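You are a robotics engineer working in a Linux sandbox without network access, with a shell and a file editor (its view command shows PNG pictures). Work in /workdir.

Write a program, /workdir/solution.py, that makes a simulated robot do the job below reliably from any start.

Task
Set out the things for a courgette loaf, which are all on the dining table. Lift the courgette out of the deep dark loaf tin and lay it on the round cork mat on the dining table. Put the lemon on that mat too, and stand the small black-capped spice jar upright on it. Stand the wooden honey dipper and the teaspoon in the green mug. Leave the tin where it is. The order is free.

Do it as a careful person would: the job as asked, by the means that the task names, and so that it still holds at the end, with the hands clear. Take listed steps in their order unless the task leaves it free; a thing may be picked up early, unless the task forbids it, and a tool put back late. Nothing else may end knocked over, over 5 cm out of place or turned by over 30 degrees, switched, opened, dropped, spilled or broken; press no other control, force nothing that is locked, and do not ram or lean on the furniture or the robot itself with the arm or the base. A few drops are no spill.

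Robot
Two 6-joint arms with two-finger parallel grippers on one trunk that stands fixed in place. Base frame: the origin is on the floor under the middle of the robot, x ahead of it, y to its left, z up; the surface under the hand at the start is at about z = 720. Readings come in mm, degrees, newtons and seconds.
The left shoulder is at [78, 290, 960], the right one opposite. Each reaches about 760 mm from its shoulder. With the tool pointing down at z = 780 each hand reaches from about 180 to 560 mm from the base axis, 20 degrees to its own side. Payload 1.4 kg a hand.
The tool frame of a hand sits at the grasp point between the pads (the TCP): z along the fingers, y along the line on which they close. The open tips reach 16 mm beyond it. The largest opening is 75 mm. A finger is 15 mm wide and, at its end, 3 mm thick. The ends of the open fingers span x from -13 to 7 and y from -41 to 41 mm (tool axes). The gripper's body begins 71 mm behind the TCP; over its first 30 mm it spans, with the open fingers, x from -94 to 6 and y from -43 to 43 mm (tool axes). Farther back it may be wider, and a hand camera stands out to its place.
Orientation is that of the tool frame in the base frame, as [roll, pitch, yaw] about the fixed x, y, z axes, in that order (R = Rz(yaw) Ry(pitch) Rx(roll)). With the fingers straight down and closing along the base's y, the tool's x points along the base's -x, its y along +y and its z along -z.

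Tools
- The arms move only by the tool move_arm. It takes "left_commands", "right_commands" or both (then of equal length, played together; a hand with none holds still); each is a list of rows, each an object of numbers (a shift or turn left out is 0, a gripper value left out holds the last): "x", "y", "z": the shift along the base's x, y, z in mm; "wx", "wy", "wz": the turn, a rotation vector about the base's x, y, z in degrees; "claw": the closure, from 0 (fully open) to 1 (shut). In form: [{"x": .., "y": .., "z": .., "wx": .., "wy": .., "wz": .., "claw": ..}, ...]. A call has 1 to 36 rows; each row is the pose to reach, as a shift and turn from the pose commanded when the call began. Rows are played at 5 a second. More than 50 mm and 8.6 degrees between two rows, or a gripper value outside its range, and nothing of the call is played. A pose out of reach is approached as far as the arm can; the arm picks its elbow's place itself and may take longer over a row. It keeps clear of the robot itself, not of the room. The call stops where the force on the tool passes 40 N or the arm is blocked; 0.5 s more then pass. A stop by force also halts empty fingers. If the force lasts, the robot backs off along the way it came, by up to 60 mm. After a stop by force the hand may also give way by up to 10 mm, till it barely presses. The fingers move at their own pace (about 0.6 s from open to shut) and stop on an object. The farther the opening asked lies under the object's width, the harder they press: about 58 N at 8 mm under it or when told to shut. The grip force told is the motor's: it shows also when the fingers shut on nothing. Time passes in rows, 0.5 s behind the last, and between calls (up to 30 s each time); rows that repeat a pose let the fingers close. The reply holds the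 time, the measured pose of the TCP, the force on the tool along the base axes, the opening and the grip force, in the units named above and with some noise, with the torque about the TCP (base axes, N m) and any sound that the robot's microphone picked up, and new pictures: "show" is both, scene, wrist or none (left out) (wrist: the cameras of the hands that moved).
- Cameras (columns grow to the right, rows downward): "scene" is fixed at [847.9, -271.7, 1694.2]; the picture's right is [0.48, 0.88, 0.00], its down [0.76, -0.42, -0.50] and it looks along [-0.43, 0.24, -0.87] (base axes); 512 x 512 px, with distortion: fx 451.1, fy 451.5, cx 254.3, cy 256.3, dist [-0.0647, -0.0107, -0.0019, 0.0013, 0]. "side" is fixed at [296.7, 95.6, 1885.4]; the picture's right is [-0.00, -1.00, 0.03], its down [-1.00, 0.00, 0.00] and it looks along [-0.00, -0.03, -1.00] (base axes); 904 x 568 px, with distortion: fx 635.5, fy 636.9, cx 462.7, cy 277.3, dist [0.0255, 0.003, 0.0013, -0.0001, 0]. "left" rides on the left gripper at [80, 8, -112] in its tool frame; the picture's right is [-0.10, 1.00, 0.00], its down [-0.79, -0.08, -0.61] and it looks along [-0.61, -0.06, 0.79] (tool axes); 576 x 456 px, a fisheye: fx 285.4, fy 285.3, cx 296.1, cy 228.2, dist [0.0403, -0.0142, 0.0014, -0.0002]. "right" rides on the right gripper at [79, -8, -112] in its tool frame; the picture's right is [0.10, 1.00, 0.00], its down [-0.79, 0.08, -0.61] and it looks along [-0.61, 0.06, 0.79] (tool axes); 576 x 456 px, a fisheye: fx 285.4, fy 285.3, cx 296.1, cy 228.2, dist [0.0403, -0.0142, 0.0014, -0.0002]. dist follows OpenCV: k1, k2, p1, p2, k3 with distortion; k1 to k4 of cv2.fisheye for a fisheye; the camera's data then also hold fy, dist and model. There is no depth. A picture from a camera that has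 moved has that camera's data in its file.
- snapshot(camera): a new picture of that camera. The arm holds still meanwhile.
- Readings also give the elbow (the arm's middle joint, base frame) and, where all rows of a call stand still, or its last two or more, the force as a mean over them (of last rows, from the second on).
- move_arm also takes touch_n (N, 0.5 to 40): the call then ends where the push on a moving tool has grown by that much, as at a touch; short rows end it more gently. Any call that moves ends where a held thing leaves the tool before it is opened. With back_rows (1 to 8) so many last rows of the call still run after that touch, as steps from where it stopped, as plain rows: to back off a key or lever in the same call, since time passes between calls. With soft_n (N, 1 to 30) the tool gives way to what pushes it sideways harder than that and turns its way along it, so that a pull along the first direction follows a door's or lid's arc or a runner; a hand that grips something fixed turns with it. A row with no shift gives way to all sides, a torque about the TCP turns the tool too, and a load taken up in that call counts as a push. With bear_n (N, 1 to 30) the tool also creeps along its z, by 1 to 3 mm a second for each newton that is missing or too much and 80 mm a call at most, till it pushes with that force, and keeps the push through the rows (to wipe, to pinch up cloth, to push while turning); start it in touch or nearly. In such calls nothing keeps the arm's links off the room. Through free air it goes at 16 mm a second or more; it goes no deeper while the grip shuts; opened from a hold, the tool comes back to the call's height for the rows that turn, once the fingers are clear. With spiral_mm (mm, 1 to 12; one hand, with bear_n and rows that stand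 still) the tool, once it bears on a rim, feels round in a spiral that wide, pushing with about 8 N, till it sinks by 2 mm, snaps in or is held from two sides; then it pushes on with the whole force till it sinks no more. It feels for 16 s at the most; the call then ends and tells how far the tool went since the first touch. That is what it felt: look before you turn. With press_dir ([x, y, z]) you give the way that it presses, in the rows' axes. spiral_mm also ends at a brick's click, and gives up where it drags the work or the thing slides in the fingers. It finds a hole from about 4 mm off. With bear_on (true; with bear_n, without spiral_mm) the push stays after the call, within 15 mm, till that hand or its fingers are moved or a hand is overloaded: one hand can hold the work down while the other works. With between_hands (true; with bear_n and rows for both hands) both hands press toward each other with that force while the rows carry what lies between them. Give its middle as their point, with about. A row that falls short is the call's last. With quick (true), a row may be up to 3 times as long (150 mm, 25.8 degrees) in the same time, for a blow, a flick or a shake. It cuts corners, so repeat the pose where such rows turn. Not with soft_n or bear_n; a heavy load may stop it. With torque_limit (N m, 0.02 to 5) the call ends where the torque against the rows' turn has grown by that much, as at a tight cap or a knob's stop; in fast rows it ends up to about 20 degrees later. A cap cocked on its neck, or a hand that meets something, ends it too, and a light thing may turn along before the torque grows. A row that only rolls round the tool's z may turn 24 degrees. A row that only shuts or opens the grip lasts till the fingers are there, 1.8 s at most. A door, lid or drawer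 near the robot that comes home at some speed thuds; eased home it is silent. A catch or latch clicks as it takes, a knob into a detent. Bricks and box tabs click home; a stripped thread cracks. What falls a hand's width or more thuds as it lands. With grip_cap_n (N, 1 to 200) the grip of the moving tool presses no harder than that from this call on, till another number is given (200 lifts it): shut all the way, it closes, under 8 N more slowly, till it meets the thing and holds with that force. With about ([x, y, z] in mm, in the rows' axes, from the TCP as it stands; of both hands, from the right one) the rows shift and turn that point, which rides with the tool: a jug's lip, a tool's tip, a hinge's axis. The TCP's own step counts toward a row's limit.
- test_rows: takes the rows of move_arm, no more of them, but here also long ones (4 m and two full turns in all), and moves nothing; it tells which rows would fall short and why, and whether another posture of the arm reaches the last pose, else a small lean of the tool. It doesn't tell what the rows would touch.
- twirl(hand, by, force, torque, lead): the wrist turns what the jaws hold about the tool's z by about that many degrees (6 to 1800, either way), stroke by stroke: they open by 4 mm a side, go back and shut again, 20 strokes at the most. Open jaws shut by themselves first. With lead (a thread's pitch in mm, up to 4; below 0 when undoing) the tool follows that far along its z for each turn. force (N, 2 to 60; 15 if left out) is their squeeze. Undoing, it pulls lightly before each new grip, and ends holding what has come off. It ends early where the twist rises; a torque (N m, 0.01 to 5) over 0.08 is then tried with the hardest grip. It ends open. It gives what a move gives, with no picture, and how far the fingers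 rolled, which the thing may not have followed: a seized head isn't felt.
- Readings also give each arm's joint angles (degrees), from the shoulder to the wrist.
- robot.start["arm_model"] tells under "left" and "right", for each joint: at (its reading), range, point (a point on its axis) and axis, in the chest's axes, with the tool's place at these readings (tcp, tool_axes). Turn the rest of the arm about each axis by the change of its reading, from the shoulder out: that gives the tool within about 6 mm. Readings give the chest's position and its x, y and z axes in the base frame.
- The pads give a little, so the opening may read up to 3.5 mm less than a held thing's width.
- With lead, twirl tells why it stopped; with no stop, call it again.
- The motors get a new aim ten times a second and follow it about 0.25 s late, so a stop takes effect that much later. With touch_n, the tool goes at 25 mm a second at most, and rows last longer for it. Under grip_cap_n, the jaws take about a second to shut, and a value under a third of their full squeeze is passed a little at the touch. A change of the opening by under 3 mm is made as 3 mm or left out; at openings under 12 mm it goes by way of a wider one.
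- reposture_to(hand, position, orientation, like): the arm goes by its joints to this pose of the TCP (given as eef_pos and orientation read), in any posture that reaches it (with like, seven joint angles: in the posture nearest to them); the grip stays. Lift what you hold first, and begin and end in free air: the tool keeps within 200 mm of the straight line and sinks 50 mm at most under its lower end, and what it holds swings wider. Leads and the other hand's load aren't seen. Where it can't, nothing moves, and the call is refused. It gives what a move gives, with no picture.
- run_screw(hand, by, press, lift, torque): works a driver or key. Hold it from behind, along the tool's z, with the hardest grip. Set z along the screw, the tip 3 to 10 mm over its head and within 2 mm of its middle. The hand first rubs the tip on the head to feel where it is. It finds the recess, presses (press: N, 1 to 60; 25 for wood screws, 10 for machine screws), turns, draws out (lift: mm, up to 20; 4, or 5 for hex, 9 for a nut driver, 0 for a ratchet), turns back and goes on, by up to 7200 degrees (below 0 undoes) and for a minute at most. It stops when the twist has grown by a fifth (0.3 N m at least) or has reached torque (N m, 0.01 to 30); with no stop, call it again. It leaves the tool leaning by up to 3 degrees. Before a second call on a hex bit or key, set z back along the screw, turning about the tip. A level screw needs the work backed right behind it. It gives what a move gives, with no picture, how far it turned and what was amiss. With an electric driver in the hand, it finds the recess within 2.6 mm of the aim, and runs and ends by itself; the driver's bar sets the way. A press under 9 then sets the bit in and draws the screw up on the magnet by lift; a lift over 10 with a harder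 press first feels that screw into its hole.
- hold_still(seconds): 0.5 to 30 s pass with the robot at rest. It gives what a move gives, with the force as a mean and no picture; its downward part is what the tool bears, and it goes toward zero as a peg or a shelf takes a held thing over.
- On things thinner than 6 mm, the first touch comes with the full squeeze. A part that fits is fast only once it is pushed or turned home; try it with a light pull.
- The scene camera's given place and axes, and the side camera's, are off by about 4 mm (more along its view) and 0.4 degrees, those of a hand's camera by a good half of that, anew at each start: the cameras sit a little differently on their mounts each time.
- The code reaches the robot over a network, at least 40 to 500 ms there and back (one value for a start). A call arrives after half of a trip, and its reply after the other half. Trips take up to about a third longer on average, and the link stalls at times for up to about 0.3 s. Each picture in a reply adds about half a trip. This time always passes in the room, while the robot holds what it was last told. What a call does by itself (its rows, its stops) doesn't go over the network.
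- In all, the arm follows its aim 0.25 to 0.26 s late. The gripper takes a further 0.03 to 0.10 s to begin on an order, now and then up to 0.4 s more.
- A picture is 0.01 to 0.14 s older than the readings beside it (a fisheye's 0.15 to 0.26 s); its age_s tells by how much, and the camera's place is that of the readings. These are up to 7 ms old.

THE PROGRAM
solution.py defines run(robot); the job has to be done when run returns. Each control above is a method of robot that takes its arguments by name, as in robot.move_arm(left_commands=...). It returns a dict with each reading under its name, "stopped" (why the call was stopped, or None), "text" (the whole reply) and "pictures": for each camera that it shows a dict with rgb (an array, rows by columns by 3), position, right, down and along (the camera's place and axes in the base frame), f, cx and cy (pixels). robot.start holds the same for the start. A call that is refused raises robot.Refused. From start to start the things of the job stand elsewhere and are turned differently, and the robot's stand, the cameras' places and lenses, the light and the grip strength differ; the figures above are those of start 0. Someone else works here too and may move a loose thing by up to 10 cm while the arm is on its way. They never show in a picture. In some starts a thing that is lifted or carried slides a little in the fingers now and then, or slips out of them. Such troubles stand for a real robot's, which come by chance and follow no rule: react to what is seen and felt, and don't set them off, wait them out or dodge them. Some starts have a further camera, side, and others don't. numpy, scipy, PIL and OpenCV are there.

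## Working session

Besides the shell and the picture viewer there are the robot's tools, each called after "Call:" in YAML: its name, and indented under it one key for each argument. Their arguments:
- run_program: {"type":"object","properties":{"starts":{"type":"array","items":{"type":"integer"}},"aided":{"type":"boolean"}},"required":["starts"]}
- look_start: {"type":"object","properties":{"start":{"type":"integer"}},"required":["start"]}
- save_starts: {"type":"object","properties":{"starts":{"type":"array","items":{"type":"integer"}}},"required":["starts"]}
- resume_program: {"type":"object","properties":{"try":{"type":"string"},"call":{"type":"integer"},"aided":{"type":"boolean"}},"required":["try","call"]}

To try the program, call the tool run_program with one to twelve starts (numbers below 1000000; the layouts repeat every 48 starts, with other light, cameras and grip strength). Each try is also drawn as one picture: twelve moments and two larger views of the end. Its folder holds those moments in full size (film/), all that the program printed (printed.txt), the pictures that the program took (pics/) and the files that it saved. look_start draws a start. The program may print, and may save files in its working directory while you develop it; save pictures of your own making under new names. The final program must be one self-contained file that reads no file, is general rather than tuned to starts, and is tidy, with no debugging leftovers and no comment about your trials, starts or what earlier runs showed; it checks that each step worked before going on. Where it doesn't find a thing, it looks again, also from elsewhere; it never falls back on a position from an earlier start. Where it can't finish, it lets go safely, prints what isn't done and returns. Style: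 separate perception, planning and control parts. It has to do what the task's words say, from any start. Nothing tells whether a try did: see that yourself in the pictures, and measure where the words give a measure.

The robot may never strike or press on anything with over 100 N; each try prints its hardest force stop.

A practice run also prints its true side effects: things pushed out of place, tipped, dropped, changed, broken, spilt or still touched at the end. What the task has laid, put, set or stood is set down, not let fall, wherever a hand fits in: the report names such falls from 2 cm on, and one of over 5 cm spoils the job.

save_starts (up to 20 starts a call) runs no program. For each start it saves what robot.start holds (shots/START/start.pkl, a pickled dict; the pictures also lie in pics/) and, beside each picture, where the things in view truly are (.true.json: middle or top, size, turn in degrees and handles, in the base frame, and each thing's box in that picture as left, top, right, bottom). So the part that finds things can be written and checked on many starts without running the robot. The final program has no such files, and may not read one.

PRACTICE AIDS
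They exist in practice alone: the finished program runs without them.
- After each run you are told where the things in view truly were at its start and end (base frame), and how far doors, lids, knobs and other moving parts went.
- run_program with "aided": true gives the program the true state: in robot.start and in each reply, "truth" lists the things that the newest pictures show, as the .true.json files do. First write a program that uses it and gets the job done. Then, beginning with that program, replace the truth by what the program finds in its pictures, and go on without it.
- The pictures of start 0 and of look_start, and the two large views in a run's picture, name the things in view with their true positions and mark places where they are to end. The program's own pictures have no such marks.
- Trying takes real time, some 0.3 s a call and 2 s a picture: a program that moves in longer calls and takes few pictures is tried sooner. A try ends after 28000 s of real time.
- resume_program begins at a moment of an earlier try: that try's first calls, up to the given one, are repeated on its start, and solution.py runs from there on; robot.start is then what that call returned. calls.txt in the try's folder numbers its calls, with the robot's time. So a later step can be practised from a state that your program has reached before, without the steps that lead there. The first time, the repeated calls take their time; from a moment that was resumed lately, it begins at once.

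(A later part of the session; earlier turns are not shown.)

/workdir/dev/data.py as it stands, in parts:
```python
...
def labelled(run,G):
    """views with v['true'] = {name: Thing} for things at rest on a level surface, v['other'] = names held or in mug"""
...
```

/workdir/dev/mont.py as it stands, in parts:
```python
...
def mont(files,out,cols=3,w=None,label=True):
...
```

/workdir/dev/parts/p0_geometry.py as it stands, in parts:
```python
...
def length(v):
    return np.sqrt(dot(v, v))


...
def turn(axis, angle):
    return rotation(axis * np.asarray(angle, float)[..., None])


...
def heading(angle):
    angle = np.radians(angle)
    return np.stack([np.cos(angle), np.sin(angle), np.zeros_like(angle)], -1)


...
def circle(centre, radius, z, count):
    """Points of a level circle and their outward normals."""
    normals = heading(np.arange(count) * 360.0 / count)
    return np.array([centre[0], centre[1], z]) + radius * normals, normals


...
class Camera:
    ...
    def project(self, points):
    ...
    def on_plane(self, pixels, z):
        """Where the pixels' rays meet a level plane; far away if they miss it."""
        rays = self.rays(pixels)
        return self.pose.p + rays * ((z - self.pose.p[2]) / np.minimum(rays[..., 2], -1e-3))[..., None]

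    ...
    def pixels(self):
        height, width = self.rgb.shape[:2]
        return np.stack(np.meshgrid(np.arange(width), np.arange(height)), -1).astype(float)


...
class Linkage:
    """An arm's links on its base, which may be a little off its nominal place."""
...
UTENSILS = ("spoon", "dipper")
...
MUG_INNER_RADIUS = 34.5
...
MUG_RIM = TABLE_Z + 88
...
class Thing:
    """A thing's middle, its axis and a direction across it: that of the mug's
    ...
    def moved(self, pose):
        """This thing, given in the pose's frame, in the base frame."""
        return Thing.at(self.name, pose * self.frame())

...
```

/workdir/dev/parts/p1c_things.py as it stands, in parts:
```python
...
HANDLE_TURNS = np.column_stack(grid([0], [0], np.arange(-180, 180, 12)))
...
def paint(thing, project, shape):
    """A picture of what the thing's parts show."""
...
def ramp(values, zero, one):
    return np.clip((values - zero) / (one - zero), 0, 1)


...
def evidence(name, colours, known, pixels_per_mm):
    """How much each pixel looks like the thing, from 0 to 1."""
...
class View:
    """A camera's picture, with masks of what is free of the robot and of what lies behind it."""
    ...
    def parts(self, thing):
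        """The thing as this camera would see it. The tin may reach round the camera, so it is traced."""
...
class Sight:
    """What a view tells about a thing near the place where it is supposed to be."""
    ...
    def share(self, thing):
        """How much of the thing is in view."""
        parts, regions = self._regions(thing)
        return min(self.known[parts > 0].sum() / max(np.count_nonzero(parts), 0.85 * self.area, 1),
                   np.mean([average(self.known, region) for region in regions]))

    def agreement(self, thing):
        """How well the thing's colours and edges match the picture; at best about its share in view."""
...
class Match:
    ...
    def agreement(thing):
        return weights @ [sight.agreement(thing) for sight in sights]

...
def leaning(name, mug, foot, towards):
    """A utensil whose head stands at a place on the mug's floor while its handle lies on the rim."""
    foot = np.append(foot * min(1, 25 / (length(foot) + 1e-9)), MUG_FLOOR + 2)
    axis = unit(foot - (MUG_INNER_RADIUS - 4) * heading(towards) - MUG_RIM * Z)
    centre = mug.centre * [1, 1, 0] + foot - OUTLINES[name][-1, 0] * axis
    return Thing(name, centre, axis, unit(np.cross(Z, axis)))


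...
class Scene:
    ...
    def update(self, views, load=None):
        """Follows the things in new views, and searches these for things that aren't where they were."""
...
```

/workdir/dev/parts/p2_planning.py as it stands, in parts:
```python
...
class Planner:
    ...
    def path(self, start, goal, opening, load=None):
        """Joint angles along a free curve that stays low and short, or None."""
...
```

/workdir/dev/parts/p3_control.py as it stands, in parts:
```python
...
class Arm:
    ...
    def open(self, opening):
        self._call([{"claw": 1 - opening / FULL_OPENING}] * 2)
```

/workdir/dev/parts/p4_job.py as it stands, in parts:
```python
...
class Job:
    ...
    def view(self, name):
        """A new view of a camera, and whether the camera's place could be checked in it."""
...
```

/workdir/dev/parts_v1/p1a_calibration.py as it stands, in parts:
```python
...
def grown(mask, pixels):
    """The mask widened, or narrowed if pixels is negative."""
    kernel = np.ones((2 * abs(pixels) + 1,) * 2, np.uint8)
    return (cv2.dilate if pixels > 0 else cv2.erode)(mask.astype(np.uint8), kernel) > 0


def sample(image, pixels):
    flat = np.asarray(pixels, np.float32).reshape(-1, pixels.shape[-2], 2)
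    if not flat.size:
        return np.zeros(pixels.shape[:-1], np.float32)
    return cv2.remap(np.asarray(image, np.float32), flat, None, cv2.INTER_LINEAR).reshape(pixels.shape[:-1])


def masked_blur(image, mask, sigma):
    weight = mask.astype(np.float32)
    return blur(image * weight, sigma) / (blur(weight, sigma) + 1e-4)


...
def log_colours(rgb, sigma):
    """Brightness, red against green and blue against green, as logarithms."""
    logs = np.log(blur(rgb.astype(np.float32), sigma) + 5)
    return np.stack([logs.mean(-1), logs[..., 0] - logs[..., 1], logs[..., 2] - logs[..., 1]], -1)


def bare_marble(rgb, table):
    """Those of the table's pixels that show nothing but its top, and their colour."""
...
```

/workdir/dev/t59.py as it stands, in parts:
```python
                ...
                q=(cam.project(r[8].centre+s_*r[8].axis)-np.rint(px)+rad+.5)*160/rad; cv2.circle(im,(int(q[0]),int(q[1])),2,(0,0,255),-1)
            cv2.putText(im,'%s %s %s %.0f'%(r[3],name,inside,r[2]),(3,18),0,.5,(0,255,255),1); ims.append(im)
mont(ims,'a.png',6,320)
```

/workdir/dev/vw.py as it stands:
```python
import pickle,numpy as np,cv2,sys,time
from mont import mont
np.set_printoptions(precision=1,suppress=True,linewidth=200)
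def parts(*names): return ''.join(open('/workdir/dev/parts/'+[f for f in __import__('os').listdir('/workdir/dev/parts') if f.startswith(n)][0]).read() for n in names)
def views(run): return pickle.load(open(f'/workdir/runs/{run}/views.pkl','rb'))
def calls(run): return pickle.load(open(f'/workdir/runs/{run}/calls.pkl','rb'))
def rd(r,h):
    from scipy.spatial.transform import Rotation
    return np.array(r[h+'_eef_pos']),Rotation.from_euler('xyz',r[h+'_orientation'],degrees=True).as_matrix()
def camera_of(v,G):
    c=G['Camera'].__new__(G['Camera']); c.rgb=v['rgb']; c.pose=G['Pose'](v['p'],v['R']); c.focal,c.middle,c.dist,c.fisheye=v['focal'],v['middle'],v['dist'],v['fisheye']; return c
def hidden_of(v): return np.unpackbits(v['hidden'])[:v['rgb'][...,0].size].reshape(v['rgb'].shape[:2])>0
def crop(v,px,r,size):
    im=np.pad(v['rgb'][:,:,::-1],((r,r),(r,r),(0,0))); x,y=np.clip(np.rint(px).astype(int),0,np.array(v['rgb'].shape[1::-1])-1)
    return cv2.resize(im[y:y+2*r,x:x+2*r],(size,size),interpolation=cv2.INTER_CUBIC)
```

```bash
cd /workdir; ls runs | tail -30; cat runs/013_start16/log.txt | cut -c1-220 | head -150; cat dev/data.py; cat dev/t36.py
```

```text
011_start15
011_start16
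011_start17
011_start18
011_start19
011_start20
011_start21
011_start22
011_start3
011_start6
012_start1
012_start13
012_start14
012_start16
012_start19
012_start22
012_start3
012_start5
013_start1
013_start12
013_start14
013_start16
013_start17
013_start18
013_start19
013_start21
013_start22
013_start3
013_start5
013_start6
c4 v0   visit left [540. 260. 720.]
c6 v1   visit left [400.  60. 720.]
c8 v2   visit left [270. 200. 720.]
c11 v3   visit right [ 500. -160.  720.]
c13 v4   visit right [470.  60. 720.]
c15 v5   visit right [270. -20. 720.]
c16 v6   look mug [1.2 0.1 0. ] 116
c16 v6 courgette right grasps 237 spots 760 cost 4.3 hold [-4.9 -0.   2.3] axis [ 93.   -0.  -36.6] open 59.7
c18 v6   no registration
c18 v7   look right mug [0.3 0.6 0. ] 116
c20 v7   miss [-0.4 -1.2  2.2]
c21 v7   no registration
c21 v8   look right mug [0.  0.9 0. ] 116
c23 v8   miss [-0.4 -0.8  0.2]
c24 v8   no registration
c24 v9   look right mug [-0.1  1.   0. ] 116
c25 v9   gripped 42.0 10.6
c27 v9   miss [-0.   1.5  3.9]
c29 v11   look right scene mug [-0.5  0.2  0. ] 116
c29 v11   load courgette [ 5.8  0.  -0.1] [ 93.   -0.  -36.6] width 42.0 z 814.1 861.1 | off [-3.2  2.2  0.8] yaw -90.0 -90.3 tilt 2 0.8 [813.0, 865.0]
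c29 v11   place 760 [ 560.9 -299.7  749.5] [-96.6 -25.9   0. ]
c32 v13   look right scene mug [-0.5  0.1  0. ] 117
c32 v13   load courgette [ 5.8  0.  -0.1] [ 93.   -0.  -36.6] width 42.0 z 761.8 809.0 | off [-1.5  1.8 -2.1] yaw -165.0 -165.2 tilt 1 1.8 [766.0, 815.0]
c40 v13   landed None [ 0.5  1.3 -4.3] [5.1, -0.3, -1.3]
c44 v15   look right scene mug [-0.6 -0.1  0. ] 115
c44 v15 lemon right grasps 500 spots 1030 cost 0.7 hold [-6.3 -0.1 -2.7] axis [-99.5  -0.    9.6] open 75.0
c46 v16   look right mug [-0.7 -0.1  0. ] 115
c47 v16   miss [ 1.4  0.8 -0.5]
c48 v17   look right mug [-0.8 -0.1  0. ] 115
c49 v17   miss [ 0.3  1.1 -0.7]
c50 v18   look right mug [-1.  -0.1  0. ] 115
c51 v18   gripped 55.6 6.5
c52 v18   miss [0.4 1.2 1.1]
c54 v20   look right scene mug [-1.1  0.1  0. ] 113
c54 v20   load lemon [-5.3  0.  -1.9] [-99.5  -0.    9.6] width 55.6 z 763.9 821.5 | off [1.5 2.2 0.5] yaw 87.0 81.7 tilt 0 0.2 [763.0, 820.0]
c54 v20   place 1028 [ 488.1 -180.   754.8] [50.  86.6  0. ]
c57 v22   look right scene mug [-0.9  0.2  0. ] 112
c57 v22   load lemon [-5.3  0.  -1.9] [-99.5  -0.    9.6] width 55.6 z 771.2 828.8 | off [2.6 1.9 0.7] yaw 65.0 60.1 tilt 0 -0.0 [770.0, 828.0]
c64 v22   landed None [-0.5  1.1 -0.3] [-4.5, -1.8, -0.3]
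c68 v24   look right scene mug [-0.9  0.   0. ] 111
c68 v24 jar right grasps 134 spots 816 cost 0.2 hold [-8.5 -3.9  2.7] axis [-52.7  -0.  -85. ] open 74.8
c70 v25   look right mug [-0.7 -0.4  0. ] 110 jar [111.6 -13.2  -0.5] 0 lemon [-5.1 -1.5 -0.8] -7
c70 v25 SETBACK it isn't where it was
c73 v25   visit left [510.6  31.2 762.5]
c75 v27   look left scene mug [-0.7 -0.1  0. ] 110 lemon [-4.9 -1.5 -0.8] -7
c76 v27 jar right grasps 422 spots 888 cost 0.5 hold [-7.8 -3.5 -0.3] axis [-64.5  -0.  -76.4] open 74.8
c78 v28   look right mug [-0.1 -0.3  0. ] 110 dipper [-2.   0.1  3.5] 0 lemon [-5.  -1.6 -0.8] -7
c79 v28   miss [-1.  -0.   0.3]
c80 v29   look right mug [ 0.4 -0.5  0. ] 110 dipper [-2.   0.1  3.5] 0 lemon [-5.  -1.6 -0.8] -7
c81 v29   miss [ 0.1  0.1 -1.1]
c82 v30   look right mug [ 0.5 -0.5  0. ] 110 dipper [-2.   0.1  3.5] 0 lemon [-5.  -1.6 -0.8] -7
c83 v30   gripped 43.2 17.2
c85 v30   miss [ 1.  -0.  -0.6]
c87 v32   look right scene mug [-0.1 -0.2  0. ] 112 dipper [-2.2  0.   3.5] 0 lemon [-5.  -1.6 -0.8] -7
c87 v32   load jar [-7.3  0.  -3.7] [-64.5  -0.  -76.4] width 43.2 z 764.1 849.4 | off [0.2 1.6 0.8] yaw 175.0 29.0 tilt 0 89.4 [763.0, 848.0]
c87 v32   place 912 [ 608.2 -156.   768.5] [  0.   0. 100.]
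c90 v34   look right scene mug [ 0. -0.  0.] 111 dipper [-2.1  0.1  3.5] 0 lemon [-4.6 -2.2 -0.8] -6
c90 v34   load jar [-7.3  0.  -3.7] [-64.5  -0.  -76.4] width 43.2 z 767.2 852.9 | off [-0.9  2.4  2.2] yaw 172.0 -5.6 tilt 1 88.9 [766.0, 852.0]
c97 v34   landed None [3.1 0.4 3.6] [6.3, 1.8, -2.9]
c101 v36   look right scene mug [-0.1 -0.3  0. ] 111 dipper [-2.   0.3  3.5] 0 lemon [-4.1 -2.5 -0.8] -6
c102 v36 dipper left grasps 500 spots 6912 cost 3.3 hold [-38.7  -0.3  10.4] axis [-98.2  -0.   19. ] open 36.2
c104 v37   look left mug [-0.1 -0.2  0. ] 111 dipper [-2.5  0.8  3.5] -1 lemon [-4.1 -2.5 -0.8] -6
c105 v37   miss [-0.3  0.7  0.7]
c106 v38   look left mug [-0.1 -0.2  0. ] 111 dipper [-2.3  0.3  3.5] -1 lemon [-4.1 -2.5 -0.8] -6
c107 v38   miss [-1.   1.2 -0.2]
c108 v39   look left mug [-0.1 -0.2  0. ] 111 lemon [-4.1 -2.4 -0.8] -6
c110 v39   gripped 7.2 38.6
c112 v39   miss [-0.9 -0.7 -1.6]
c114 v41   look left scene mug [-0.2  0.2  0. ] 112 lemon [-4.1 -2.4 -0.8] -6
c114 v41   load dipper [-26.7   0.   16.7] [-98.2  -0.   19. ] width 6.8 z 765.7 792.3 | off [ 1.9 -2.3 -0.9] yaw 19.0 18.9 tilt 2 5.2 [761.0, 791.0]
c114 v41   place 6912 [614.3 180.8 801.9] [  0.   37.5 -92.7]
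c117 v43   look left scene mug [-0.3  0.4  0. ] 113 lemon [-4.1 -2.4 -0.8] -6
c117 v43   load dipper [-26.7   0.   16.7] [-98.2  -0.   19. ] width 6.8 z 834.8 965.8 | off [ 1.1 -2.8 -1. ] yaw 84.0 90.3 tilt 76 -67.7 [831.0, 974.0]
c119 v43   miss [-0.2 -0.4  0.9]
c122 v45   look left scene mug [-0.3  0.4  0. ] 112 lemon [-4.2 -2.4 -0.8] -6
c122 v45   load dipper [-26.7   0.   16.7] [-98.2  -0.   19. ] width 6.8 z 796.1 927.5 | off [ 1.2 -2.8  0.2] yaw 82.0 89.1 tilt 76 -68.1 [792.0, 935.0]
c124 v45   stood [-1.3 -0.3  0.4] [-5.2, -2.2, 1.9]
c127 v45   visit left [622.5 173.2 788.7]
c129 v47   look left scene mug [-0.3  0.   0. ] 113 lemon [-4.2 -2.4 -0.8] -6
c129 v47 spoon left grasps 500 spots 6912 cost 3.1 hold [-25.4  -1.4  11.4] axis [99.9 -0.  -3.3] open 38.8
c132 v48   look left mug [-0.4  0.1  0. ] 113 lemon [-4.2 -2.3 -0.8] -6
c133 v48   miss [-0.9  0.3 -0.4]
c134 v48   no registration
c134 v49   look left mug [-0.4  0.1  0. ] 113 lemon [-4.2 -2.3 -0.8] -6
c136 v49   miss [-0.9  1.5  0.1]
c137 v49   no registration
c137 v50   look left mug [-0.4  0.1  0. ] 113 spoon [1.4 4.9 0.3] -1 lemon [-4.2 -2.3 -0.8] -6
c139 v50   gripped 2.0 9.8
c141 v50   miss [ 0.5 -1.3  1. ]
c142 v50   no registration
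c143 v52   look left scene mug [-0.4  0.1  0. ] 112 lemon [-4.2 -2.3 -0.8] -6
c143 v52   load spoon [30.9 -0.  10. ] [99.9 -0.  -3.3] width 2.4 z 762.4 783.9 | off [ 1.3  3.6 15.4] yaw 83.0 91.2 tilt 83 -0.8 [719.0, 789.0]
c143 v52   place 6912 [641.3 188.2 801.9] [-18.7  32.4 -92.7]
c146 v54   look left scene mug [-0.4  0.1  0. ] 112 lemon [-4.4 -2.1 -0.8] -6
c146 v54   load spoon [30.9 -0.  10. ] [99.9 -0.  -3.3] width 2.4 z 834.5 965.3 | off [ 0.5  2.3 17.6] yaw 67.0 121.3 tilt 101 -67.1 [822.0, 964.0]
c147 v54   miss [ 0.5 -0.5  2.2]
c150 v56   look left scene mug [-0.5 -0.1  0. ] 112 lemon [-4.4 -1.8 -0.8] -4
c150 v56   load spoon [30.9 -0.  10. ] [99.9 -0.  -3.3] width 2.4 z 811.9 945.6 | off [-0.2  2.5 13.9] yaw 68.0 111.1 tilt 104 -70.7 [804.0, 946.0]
c151 v56   says heard: thud
c151 v56   says stopped in row 5 (left hand): the held thing left the tool; the commanded pose is now the measured one
c151 v56 SETBACK a move was stopped: stopped in row 5 (left hand): the held thing left the tool; the commanded pose is now the measured one
c154 v56   visit left [637.3 176.9 789.4]
c156 v58   look left scene doubted ['dipper'] mug [0.1 0.1 0. ] 110 lemon [-4.4 -1.8 -0.8] -5
c156 v58 spoon left grasps 15 spots 6912 cost inf
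c158 v58 spoon right grasps 0 spots 6912 cost inf
c158 v58 spoon left grasps 40 spots 1700 cost 14.2 hold [-15.4   2.8  10.4] axis [ 70.7   0.  -70.7] open 29.6
c160 v59   look left doubted ['dipper'] mug [-0.1  0.4  0. ] 110 lemon [-4.4 -1.7 -0.8] -5
c161 v59   miss [-1.3  0.7 -1.9]
c162 v60   look left doubted ['dipper'] mug [-0.1  0.4  0. ] 110 lemon [-4.4 -1.7 -0.8] -5
c163 v60   miss [ 0.6 -0.6 -0.8]
c164 v60   no registration
c164 v61   look left doubted ['dipper'] mug [-0.1  0.4  0. ] 110 lemon [-4.4 -1.7 -0.8] -5
c166 v61   gripped 0.0 13.1
c166 v61 SETBACK the fingers didn't get it
c169 v61   visit left [618.9 170.7 792. ]
c171 v63   look left scene mug [-0.6 -0.4  0. ] 111 lemon [-4.4 -1.9 -0.8] -5
c171 v63 spoon left grasps 500 spots 6912 cost 7.6 hold [-26.5   4.1  12.9] axis [99.4  0.  11.4] open 24.9
c173 v64   look left mug [-0.5 -0.4  0. ] 109 lemon [-4.4 -1.9 -0.8] -5
c175 v64   miss [-0.9 -0.   0.6]
c176 v65   look left mug [-0.5 -0.4  0. ] 109 lemon [-4.4 -1.9 -0.8] -5
c177 v65   miss [1.4 0.5 1.7]
c178 v66   look left mug [-0.5 -0.4  0. ] 109 lemon [-4.4 -1.9 -0.8] -5
c180 v66   gripped 1.6 35.1
c182 v66   miss [ 1.8 -0.1  2.9]
c184 v68   look left scene mug [-0.3 -0.6  0. ] 107 lemon [-4.4 -1.9 -0.8] -5
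c184 v68   load spoon [21.6  0.  12.1] [99.4  0.  11.4] width 1.6 z 764.7 786.1 | off [ 5.4 -2.7  0.5] yaw 59.0 47.1 tilt 73 0.7 [751.0, 789.0]
c184 v68   place 6912 [639.8 191.3 803.9] [-14.6  25.3 -95.6]
c187 v70   look left scene mug [-0.3 -0.5  0. ] 106 lemon [-4.7 -1.7 -0.8] -7
c187 v70   load spoon [21.6  0.  12.1] [99.4  0.  11.4] width 1.6 z 833.7 968.6 | off [ 4.5 -3.3  1.3] yaw 151.0 120.3 tilt 95 -72.4 [825.0, 966.0]
c189 v70   miss [-0.5 -0.9 -0.8]
c192 v72   look left scene mug [-0.4 -0.5  0. ] 107 lemon [-3.8 -1.1 -0.8] -3
c192 v72   load spoon [21.6  0.  12.1] [99.4  0.  11.4] width 1.6 z 790.5 925.8 | off [ 4.8 -3.1  0.9] yaw 152.0 121.2 tilt 96 -73.0 [782.0, 923.0]
c194 v72   stood [-0.5 -0.   0.5] [2.6, 0.7, -0.3]
c197 v72   visit left [637.2 176.9 789.7]
c199 v74   look left scene doubted ['spoon'] unseen ['spoon'] mug [ 0.1 -0.6  0. ] 107 lemon [-3.8 -1.3 -0.8] -4
c200 v74   visit left [637.2 176.9 789.7]
c202 v76   look left scene doubted ['spoon'] unseen ['spoon'] mug [ 0.2 -0.5  0. ] 105 lemon [-3.8 -1.6 -0.8] -5
c205 v77   look scene doubted ['spoon'] unseen ['spoon'] mug [ 0.1 -0.4  0. ] 104 lemon [-3.8 -1.8 -0.8] -6
c206 v77   visit left [637.2 176.9 789.7]
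c208 v79   look left scene doubted ['spoon'] unseen ['spoon'] mug [-0.2 -0.2  0. ] 104 lemon [-3.9 -1.8 -0.8] -5 dipper(mug) [-8.  -6.1  0.1] 35
c209 v79   visit left [540. 260. 720.]
c211 v81   look left scene doubted ['spoon'] unseen ['spoon'] tin [4.4 0.4 0. ] 0 mug [-0.2 -0.1  0. ] 103 lemon [-4.  -1.8 -0.8] -5 dipper(mug) [-7.2  7.9 -7.9] 6 spoon(mug) [ 4.1  9.2 -0.7] 42
c212 v81   visit left [400.  60. 720.]
c214 v83   look left scene doubted ['spoon'] unseen ['spoon'] mug [-0.3  0.1  0. ] 103 lemon [-4.1 -1.8 -0.8] -5 dipper(mug) [-7.4  8.1 -7.9] 6 spoon(mug) [ 3.9  9.3 -0.7] 42
c215 v83   visit left [270. 200. 720.]
c217 v85   look left scene doubted ['spoon'] unseen ['spoon'] mug [-0.4  0.1  0. ] 103 lemon [-4.1 -1.9 -0.8] -5 dipper(mug) [-7.5  8.1 -7.9] 6 spoon(mug) [ 3.9  9.3 -0.7] 42
c219 v85   visit right [ 500. -160.  720.]
c221 v87   look right scene doubted ['spoon'] unseen ['spoon'] mug [-0.5  0.1  0. ] 102 dipper(mug) [-7.5  8.1 -7.9] 6 spoon(mug) [ 3.8  9.4 -0.7] 42
c223 v87   visit left [470.  60. 720.]
c225 v89   look left scene doubted ['spoon'] unseen ['spoon'] mug [-0.5  0.3  0. ] 102 dipper(mug) [-7.6  8.2 -7.9] 6 spoon(mug) [ 3.8  9.5 -0.7] 42
"""Labelled views for perception work."""
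from vw import *
import glob,os
NAMES={'courgette':'courgette','round place mat':'mat','lemon':'lemon','jar of cinnamon':'jar','honey dipper':'dipper','stoneware mug':'mug','teaspoon':'spoon','loaf tin':'tin','orange':'orange'}
RUNS=sorted([os.path.basename(d) for d in glob.glob('/workdir/runs/01[01]_*')],key=lambda d:int(d.split('start')[1]))
def labelled(run,G):
    """views with v['true'] = {name: Thing} for things at rest on a level surface, v['other'] = names held or in mug"""
    V=views(run); st,C=calls(run); known={NAMES[t['name']]:t for t in st['truth']}; mat0=np.array(known['mat']['centre'][:2])
    heading,standing,lying=G['heading'],G['standing'],G['lying']
    for v in V:
        known.update({NAMES[t['name']]:t for t in v['truth']}); shift=np.append(v['mat']-mat0,0)
        held=[a['load']['name'] for a in v['arms'].values() if a['load']]; v['true']={}; v['other']={}; v['listed']=[NAMES[t['name']] for t in v['truth']]; v['held']=held
        for n,t in known.items():
            c=np.array(t['centre'])+shift; z=720 if t['foot_top_z'][0]<722 else 724 if n=='courgette' and c[1]>-60 else 726
            if n in held or n in('spoon','dipper') and t['foot_top_z'][1]>770 or c[2]<700: v['other'][n]=(c,t)
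            elif n=='mug': v['true'][n]=standing(n,c-19.5*heading(t['yaw']),t['yaw'])
            elif n in('mat','orange') or n=='jar' and t['tilt']<20: v['true'][n]=standing(n,c,0.0,z)
            else: v['true'][n]=lying(n,c,t['yaw'],z)
        v['true'].setdefault('tin',lying('tin',v['true']['mat'].centre[:2]+[-140,340],-90.))
        v['true'].setdefault('orange',standing('orange',v['true']['tin'].centre[:2]+[330,-60]))
        v['cam']=camera_of(v,G); v['hid']=hidden_of(v)
    return V
from data import *
run=sys.argv[1]; V=views(run); idx=eval(sys.argv[2])
ims=[]
for i in idx:
    im=V[i]['rgb'][:,:,::-1].copy(); cv2.putText(im,f"{i} {V[i]['name']}",(3,18),0,.6,(0,255,255),2); ims.append(im)
mont(ims,'a.png',int(sys.argv[3]) if len(sys.argv)>3 else 4,int(sys.argv[4]) if len(sys.argv)>4 else 500)
```

```bash
cd /workdir/dev; cat > t61.py <<'EOF'
# mug handle: how well do HANDLE_TURNS discriminate
from data import *
exec(parts('p0','p1a','p1b','p1c_th'))
cv2.setNumThreads(1)
class Cal:
    v=None
    def part(s,k): return s.v[k]
    def edge_room(s,xy): return s.v['table'][2]-length(xy-s.v['table'][:2])
run=sys.argv[1]
V=labelled(run,globals()); cal=Cal(); ims=[]
for i in eval(sys.argv[2]):
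    v=cal.v=V[i]; view=View(v['name'],v['cam'],v['hid'],cal); view.white=bare_marble(v['rgb'],view.marble)[1]
    mug=v['true']['mug']
    if not (view.parts(mug)>0)[view.free].sum()>20: continue
    s=Sight(view,mug,view.table)
    A=[s.agreement(replace(mug,across=turn(Z,a)@mug.across)) for a in range(0,360,20)]
    print(i,v['name'],'w %.2f share %.2f'%(s.weight,s.share(mug)),np.round(np.array(A)*100).astype(int))
    ims.append(np.hstack([s.camera.rgb[:,:,::-1],np.repeat((np.clip(s.likeness+.35,0,1)*255).astype(np.uint8)[...,None],3,2)]))
mont(ims,'a.png',3,640)
EOF
python3 t61.py 013_start16 "[0,1,2,3,4,5,6,37,41,43,47]"
```

```text
0 scene w 0.42 share 1.00 [94 81 89 92 92 90 82 79 82 78 79 83 90 91 85 80 79 75]
1 left w 0.90 share 1.00 [85 63 58 58 58 62 65 70 71 73 71 67 63 60 59 57 60 64]
5 right w 0.72 share 1.00 [103  81  83  92  96  95  87  87  86  84  86  92  97  99  99  96  85  80]
6 right w 0.56 share 0.91 [96 76 88 89 88 77 75 73 74 77 86 90 89 89 85 75 74 72]
37 left w 0.77 share 0.35 [24 24 23 24 21 21 21 22 25 24 24 24 23 22 21 21 21 23]
41 scene w 0.42 share 1.00 [92 79 87 90 90 88 81 78 81 77 78 83 88 89 82 78 77 73]
43 scene w 0.42 share 0.95 [82 76 81 84 85 83 76 73 77 72 73 77 83 83 78 74 73 71]
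47 scene w 0.42 share 1.00 [88 75 81 84 86 83 76 73 77 72 74 77 83 84 79 75 73 70]
```

View /workdir/dev/a.png

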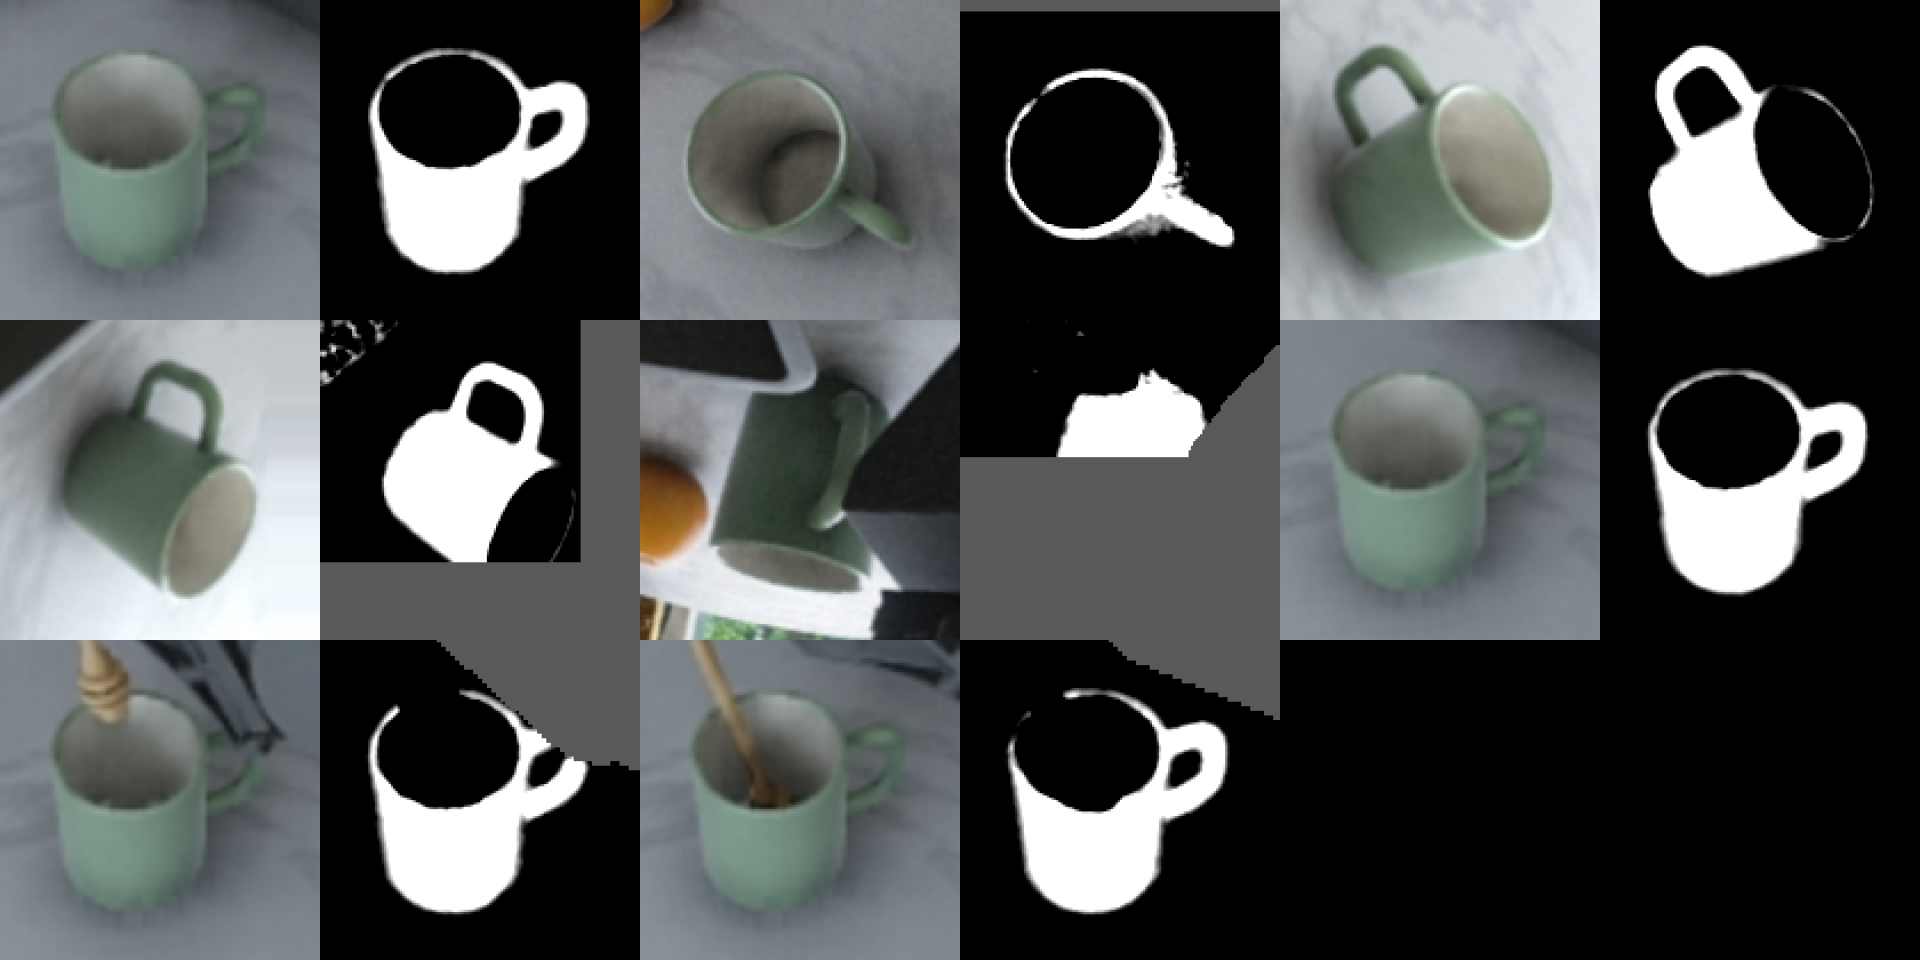

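```bash
cd /workdir; grep -h -B3 "mug isn't where" runs/*/log.txt | cut -c1-170 | head -40; grep -l "mug isn't where" runs/*/log.txt; cd dev; cat > t62.py <<'EOF'
# cache the cases for the in-mug check by the backdrop
from data import *
exec(parts('p0','p1a','p1b','p1c_th'))
cases=[]
for d in sorted(glob.glob('/workdir/runs/01[01234]_*')):
    run=os.path.basename(d)
    if not os.path.exists(d+'/views.pkl'): continue
    V=labelled(run,globals()); back=None; last={}; frozen={}; n={}
    for i,v in enumerate(V):
        if v['name']!='scene':
            last.update(v['things']); continue
        cam=v['cam']; hid=v['hid']; col=log_colours(v['rgb'],0.6).astype(np.float32)
        held=[(Thing(**a['load']),Linkage(s,a['base']).tool(a['q'])) for s,a in v['arms'].items() if a['load']]
        cover=hid.copy()
        if held:
            load,tool=held[0]; th=load.moved(tool); cover|=length(cam.pixels()-cam.project(th.centre))<110*cam.focal[0]/length(th.centre-v['p'])
            if load.name in last and back is not None:
                back[grown(paint(Thing(**last.pop(load.name)),cam.project,hid.shape)>0,5)]=np.nan
            if load.name in UTENSILS: frozen={load.name:back.copy()}; n={}
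        if back is None: back=np.full_like(col,np.nan)
        if not held and 'mug' in v['true']:
            mug=Thing(**v['things']['mug']) if 'mug' in v['things'] else v['true']['mug']
            inside={k:v['other'][k] for k in UTENSILS if k in v['other'] and v['other'][k][1]['foot_top_z'][1]>800}
            px=np.rint(cam.project(mug.centre+50*Z)).astype(int); sl=np.s_[max(px[1]-60,0):px[1]+60,max(px[0]-60,0):px[0]+60]
            key=tuple(frozen); n[key]=n.get(key,0)+1
            if n[key]<4 and i>0:
                b=list(frozen.values())[0] if frozen else back
                cases.append(dict(tag=f"{run[1:3]}:{run.split('start')[1]}:{i}",v={k:v[k] for k in ('name','rgb','p','R','focal','middle','dist','fisheye','hidden','mat','table')},sl=sl,back=b[sl].copy(),mug=vars(mug),inside=inside,fresh=key))
        back[~cover]=col[~cover]
        last.update(v['things'])
print(len(cases)); pickle.dump(cases,open('mugs2.pkl','wb'))
EOF
time python3 t62.py; ls -la mugs2.pkl
```

```text
131
-rw-r--r-- 1 agent agent 130101162 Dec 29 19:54 mugs2.pkl
real	0m12.420s
user	0m10.515s
sys	0m1.541s
```

```bash
cd /workdir/dev; cat > t63.py <<'EOF'
from data import *
exec(parts('p0','p1a','p1b','p1c_th'))
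cv2.setNumThreads(1)
LEANINGS = np.array([(*foot * heading(towards + aside)[:2], towards) for towards in np.arange(-180.0, 180, 6)
                     for foot, aside in ((0, 0), (-12, 0), (-22, -50), (-22, -25), (-22, 0), (-22, 25), (-22, 50))])
def stands_out(cam,image,known,points,radius):
    sigma=radius*cam.focal[0]/length(points.reshape(-1,3)[0]-cam.pose.p)
    return sample((masked_blur(image,known,sigma)-masked_blur(image,known,3*sigma))*known,cam.project(points))
def check(name,mug,cam,hidden,back,white):
    now=log_colours(cam.rgb,0.6)
    change=np.abs(now-back).sum(-1); known=~hidden&np.isfinite(change)
    change=ramp(np.nan_to_num(change),0.08,0.35).astype(np.float32)
    wood=evidence('dipper',now-white,known,1)
    if name=='dipper': change=change*wood
    else: change=change*~grown(np.maximum(wood,evidence('dipper',np.nan_to_num(back-white),known,1))>0.5,1)
    things=[leaning(name,mug,p[:2],p[2]) for p in LEANINGS]
    points=np.array([t.centre+np.outer(np.arange(-68,20,4),t.axis) for t in things])
    at_rim=cam.on_plane(cam.project(points),MUG_RIM)
    visible=(points[...,2]>MUG_RIM)|(length((at_rim-mug.centre)[...,:2])<MUG_INNER_RADIUS-2)
    s=(stands_out(cam,change.astype(np.float32),known,points,2)*visible)
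    score=4*s.sum(-1); b=score.argmax()
    return score[b],things[b],change,sample(known,cam.project(points))[visible].mean()
cases=pickle.load(open('mugs2.pkl','rb')); R=[]
for c in cases:
    v=c['v']; cam=camera_of(v,globals()); hid=hidden_of(v); back=np.full(v['rgb'].shape,np.nan,np.float32); back[c['sl']]=c['back']; mug=Thing(**c['mug'])
    pts=cam.on_plane(cam.pixels(),720); white=bare_marble(v['rgb'],~hid&(length(pts[...,:2]-v['table'][:2])<550)&(length(pts[...,:2]-v['mat'])>192)&(pts[...,0]>250))[1]
    for name in UTENSILS:
        if name in c['inside'] and name not in c['fresh']: continue
        t0=time.time(); s,th,ch,k=check(name,mug,cam,hid,back,white); dt=time.time()-t0
        e=length(th.centre-c['inside'][name][0]) if name in c['inside'] else -1
        R.append((name,name in c['inside'],s,c['tag'],k,e,th,c,ch))
print(dt); ims=[]
for name in UTENSILS:
    for inside in (True,False):
        S=sorted([r for r in R if r[0]==name and r[1]==inside],key=lambda r:r[2]*(1 if inside else -1))
        print(name,inside,len(S),'pct',np.percentile([r[2] for r in S],[0,10,25,50,75,90,100]))
        print('   ',*['%s %.1f(k%.1f e%.0f)'%(r[3],r[2],r[4],r[5]) for r in S[:(40 if inside else 8)]])
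        for r in S[:6 if inside else 3]:
            v=r[7]['v']; cam=camera_of(v,globals()); mug=Thing(**r[7]['mug']); px=cam.project(mug.centre+44*Z); rad=40
            im=np.clip(crop(v,px,rad,320)*1.2,0,255).astype(np.uint8); ch=crop(dict(rgb=np.repeat((r[8]*255).astype(np.uint8)[...,None],3,2)),px,rad,320)
            for s_ in (-66,-40,-15,15):
                q=(cam.project(r[6].centre+s_*r[6].axis)-np.rint(px)+rad+.5)*160/rad; cv2.circle(ch,(int(q[0]),int(q[1])),2,(0,0,255),-1)
            cv2.putText(im,'%s %s %s %.0f'%(r[3],name,inside,r[2]),(3,18),0,.5,(0,255,255),1); ims+=[im,ch]
mont(ims,'a.png',6,320)
EOF
python3 t63.py
```

```text
0.051491498947143555
spoon True 33 pct [ 5.4 11.8 14.9 18.3 29.7 33.6 41.1]
    10:9:46 5.4(k1.0 e25) 10:11:46 6.0(k0.3 e4) 10:2:46 6.2(k0.9 e7) 13:19:55 11.7(k1.0 e10) 13:17:64 12.4(k1.0 e10) 13:19:56 12.7(k1.0 e10) 13:17:65 13.3(k1.0 e8) 10:4:46 13.3(k1.0 e4) 11:17:47 14.9(k1.0 e9) 13:17:62 14.9(k0.6 e15) 11:19:49 15.6(k1.0 e1) 11:21:44 16.2(k1.0 e6) 11:18:44 16.7(k0.9 e4) 13:16:76 17.0(k0.9 e6) 13:16:77 18.0(k1.0 e4) 11:16:44 18.0(k0.9 e9) 13:16:74 18.3(k1.0 e6) 10:5:46 22.9(k1.0 e4) 11:15:44 23.8(k1.0 e11) 13:6:57 27.2(k0.7 e29) 11:14:44 27.5(k1.0 e20) 11:22:44 27.8(k0.9 e19) 13:6:60 29.6(k1.0 e29) 13:12:60 29.7(k1.0 e10) 13:6:59 29.7(k1.0 e29) 11:20:44 30.0(k0.9 e8) 13:12:61 30.4(k1.0 e14) 11:6:44 33.3(k1.0 e7) 13:12:58 33.3(k1.0 e12) 11:3:50 33.7(k1.0 e5) 11:3:49 34.2(k1.0 e5) 11:3:44 35.8(k1.0 e5) 10:8:46 41.1(k1.0 e19)
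spoon False 66 pct [ 0.   0.   0.   0.   1.1  8.4 28.1]
    13:16:47 28.1(k1.0 e-1) 13:17:44 24.2(k0.7 e-1) 13:19:44 17.8(k0.8 e-1) 10:1:49 15.1(k0.4 e-1) 10:1:54 12.1(k0.7 e-1) 13:6:44 9.6(k0.7 e-1) 10:1:55 9.1(k0.7 e-1) 10:5:14 7.7(k1.0 e-1)
dipper True 43 pct [ 0.  14.9 18.5 24.4 31.3 33.5 35.8]
    10:2:59 0.0(k0.0 e36) 11:14:55 10.5(k0.9 e10) 10:1:55 14.3(k0.7 e31) 11:17:58 14.7(k1.0 e9) 10:1:54 14.8(k0.7 e31) 11:17:59 15.3(k1.0 e10) 13:19:44 15.4(k0.8 e5) 10:1:49 16.6(k0.4 e37) 13:17:44 17.4(k0.7 e3) 11:18:55 18.1(k1.0 e9) 10:4:57 18.4(k0.9 e14) 11:19:60 18.5(k0.9 e12) 11:18:56 18.9(k1.0 e9) 10:4:58 19.2(k1.0 e9) 11:21:55 20.5(k0.9 e4) 11:21:56 22.1(k0.9 e4) 11:14:56 22.3(k1.0 e18) 10:2:61 22.9(k1.0 e6) 13:6:44 23.0(k0.7 e10) 10:11:58 23.3(k1.0 e17) 11:19:61 23.5(k1.0 e12) 10:11:57 24.4(k0.6 e12) 13:6:46 26.1(k0.9 e14) 10:9:61 26.3(k0.9 e11) 10:9:59 26.8(k0.5 e11) 13:16:47 28.5(k1.0 e5) 11:16:62 29.1(k1.0 e8) 13:12:47 30.1(k1.0 e16) 11:13:50 30.4(k1.0 e2) 11:16:61 30.6(k0.9 e31) 11:13:49 30.9(k1.0 e3) 11:20:56 31.0(k1.0 e9) 11:15:56 31.6(k1.0 e4) 11:15:55 31.9(k1.0 e4) 11:20:55 31.9(k1.0 e9) 11:6:55 32.3(k0.8 e27) 11:6:56 32.6(k1.0 e27) 10:8:59 33.4(k1.0 e9) 10:8:61 33.5(k1.0 e9) 10:5:61 33.5(k1.0 e7)
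dipper False 71 pct [0.  0.  0.  0.  0.  0.4 7.9]
    11:18:44 7.9(k0.9 e-1) 11:14:44 1.7(k1.0 e-1) 10:5:46 1.4(k1.0 e-1) 11:19:49 1.3(k1.0 e-1) 11:3:50 0.8(k1.0 e-1) 11:21:44 0.7(k1.0 e-1) 11:17:47 0.5(k1.0 e-1) 11:3:44 0.4(k1.0 e-1)
```

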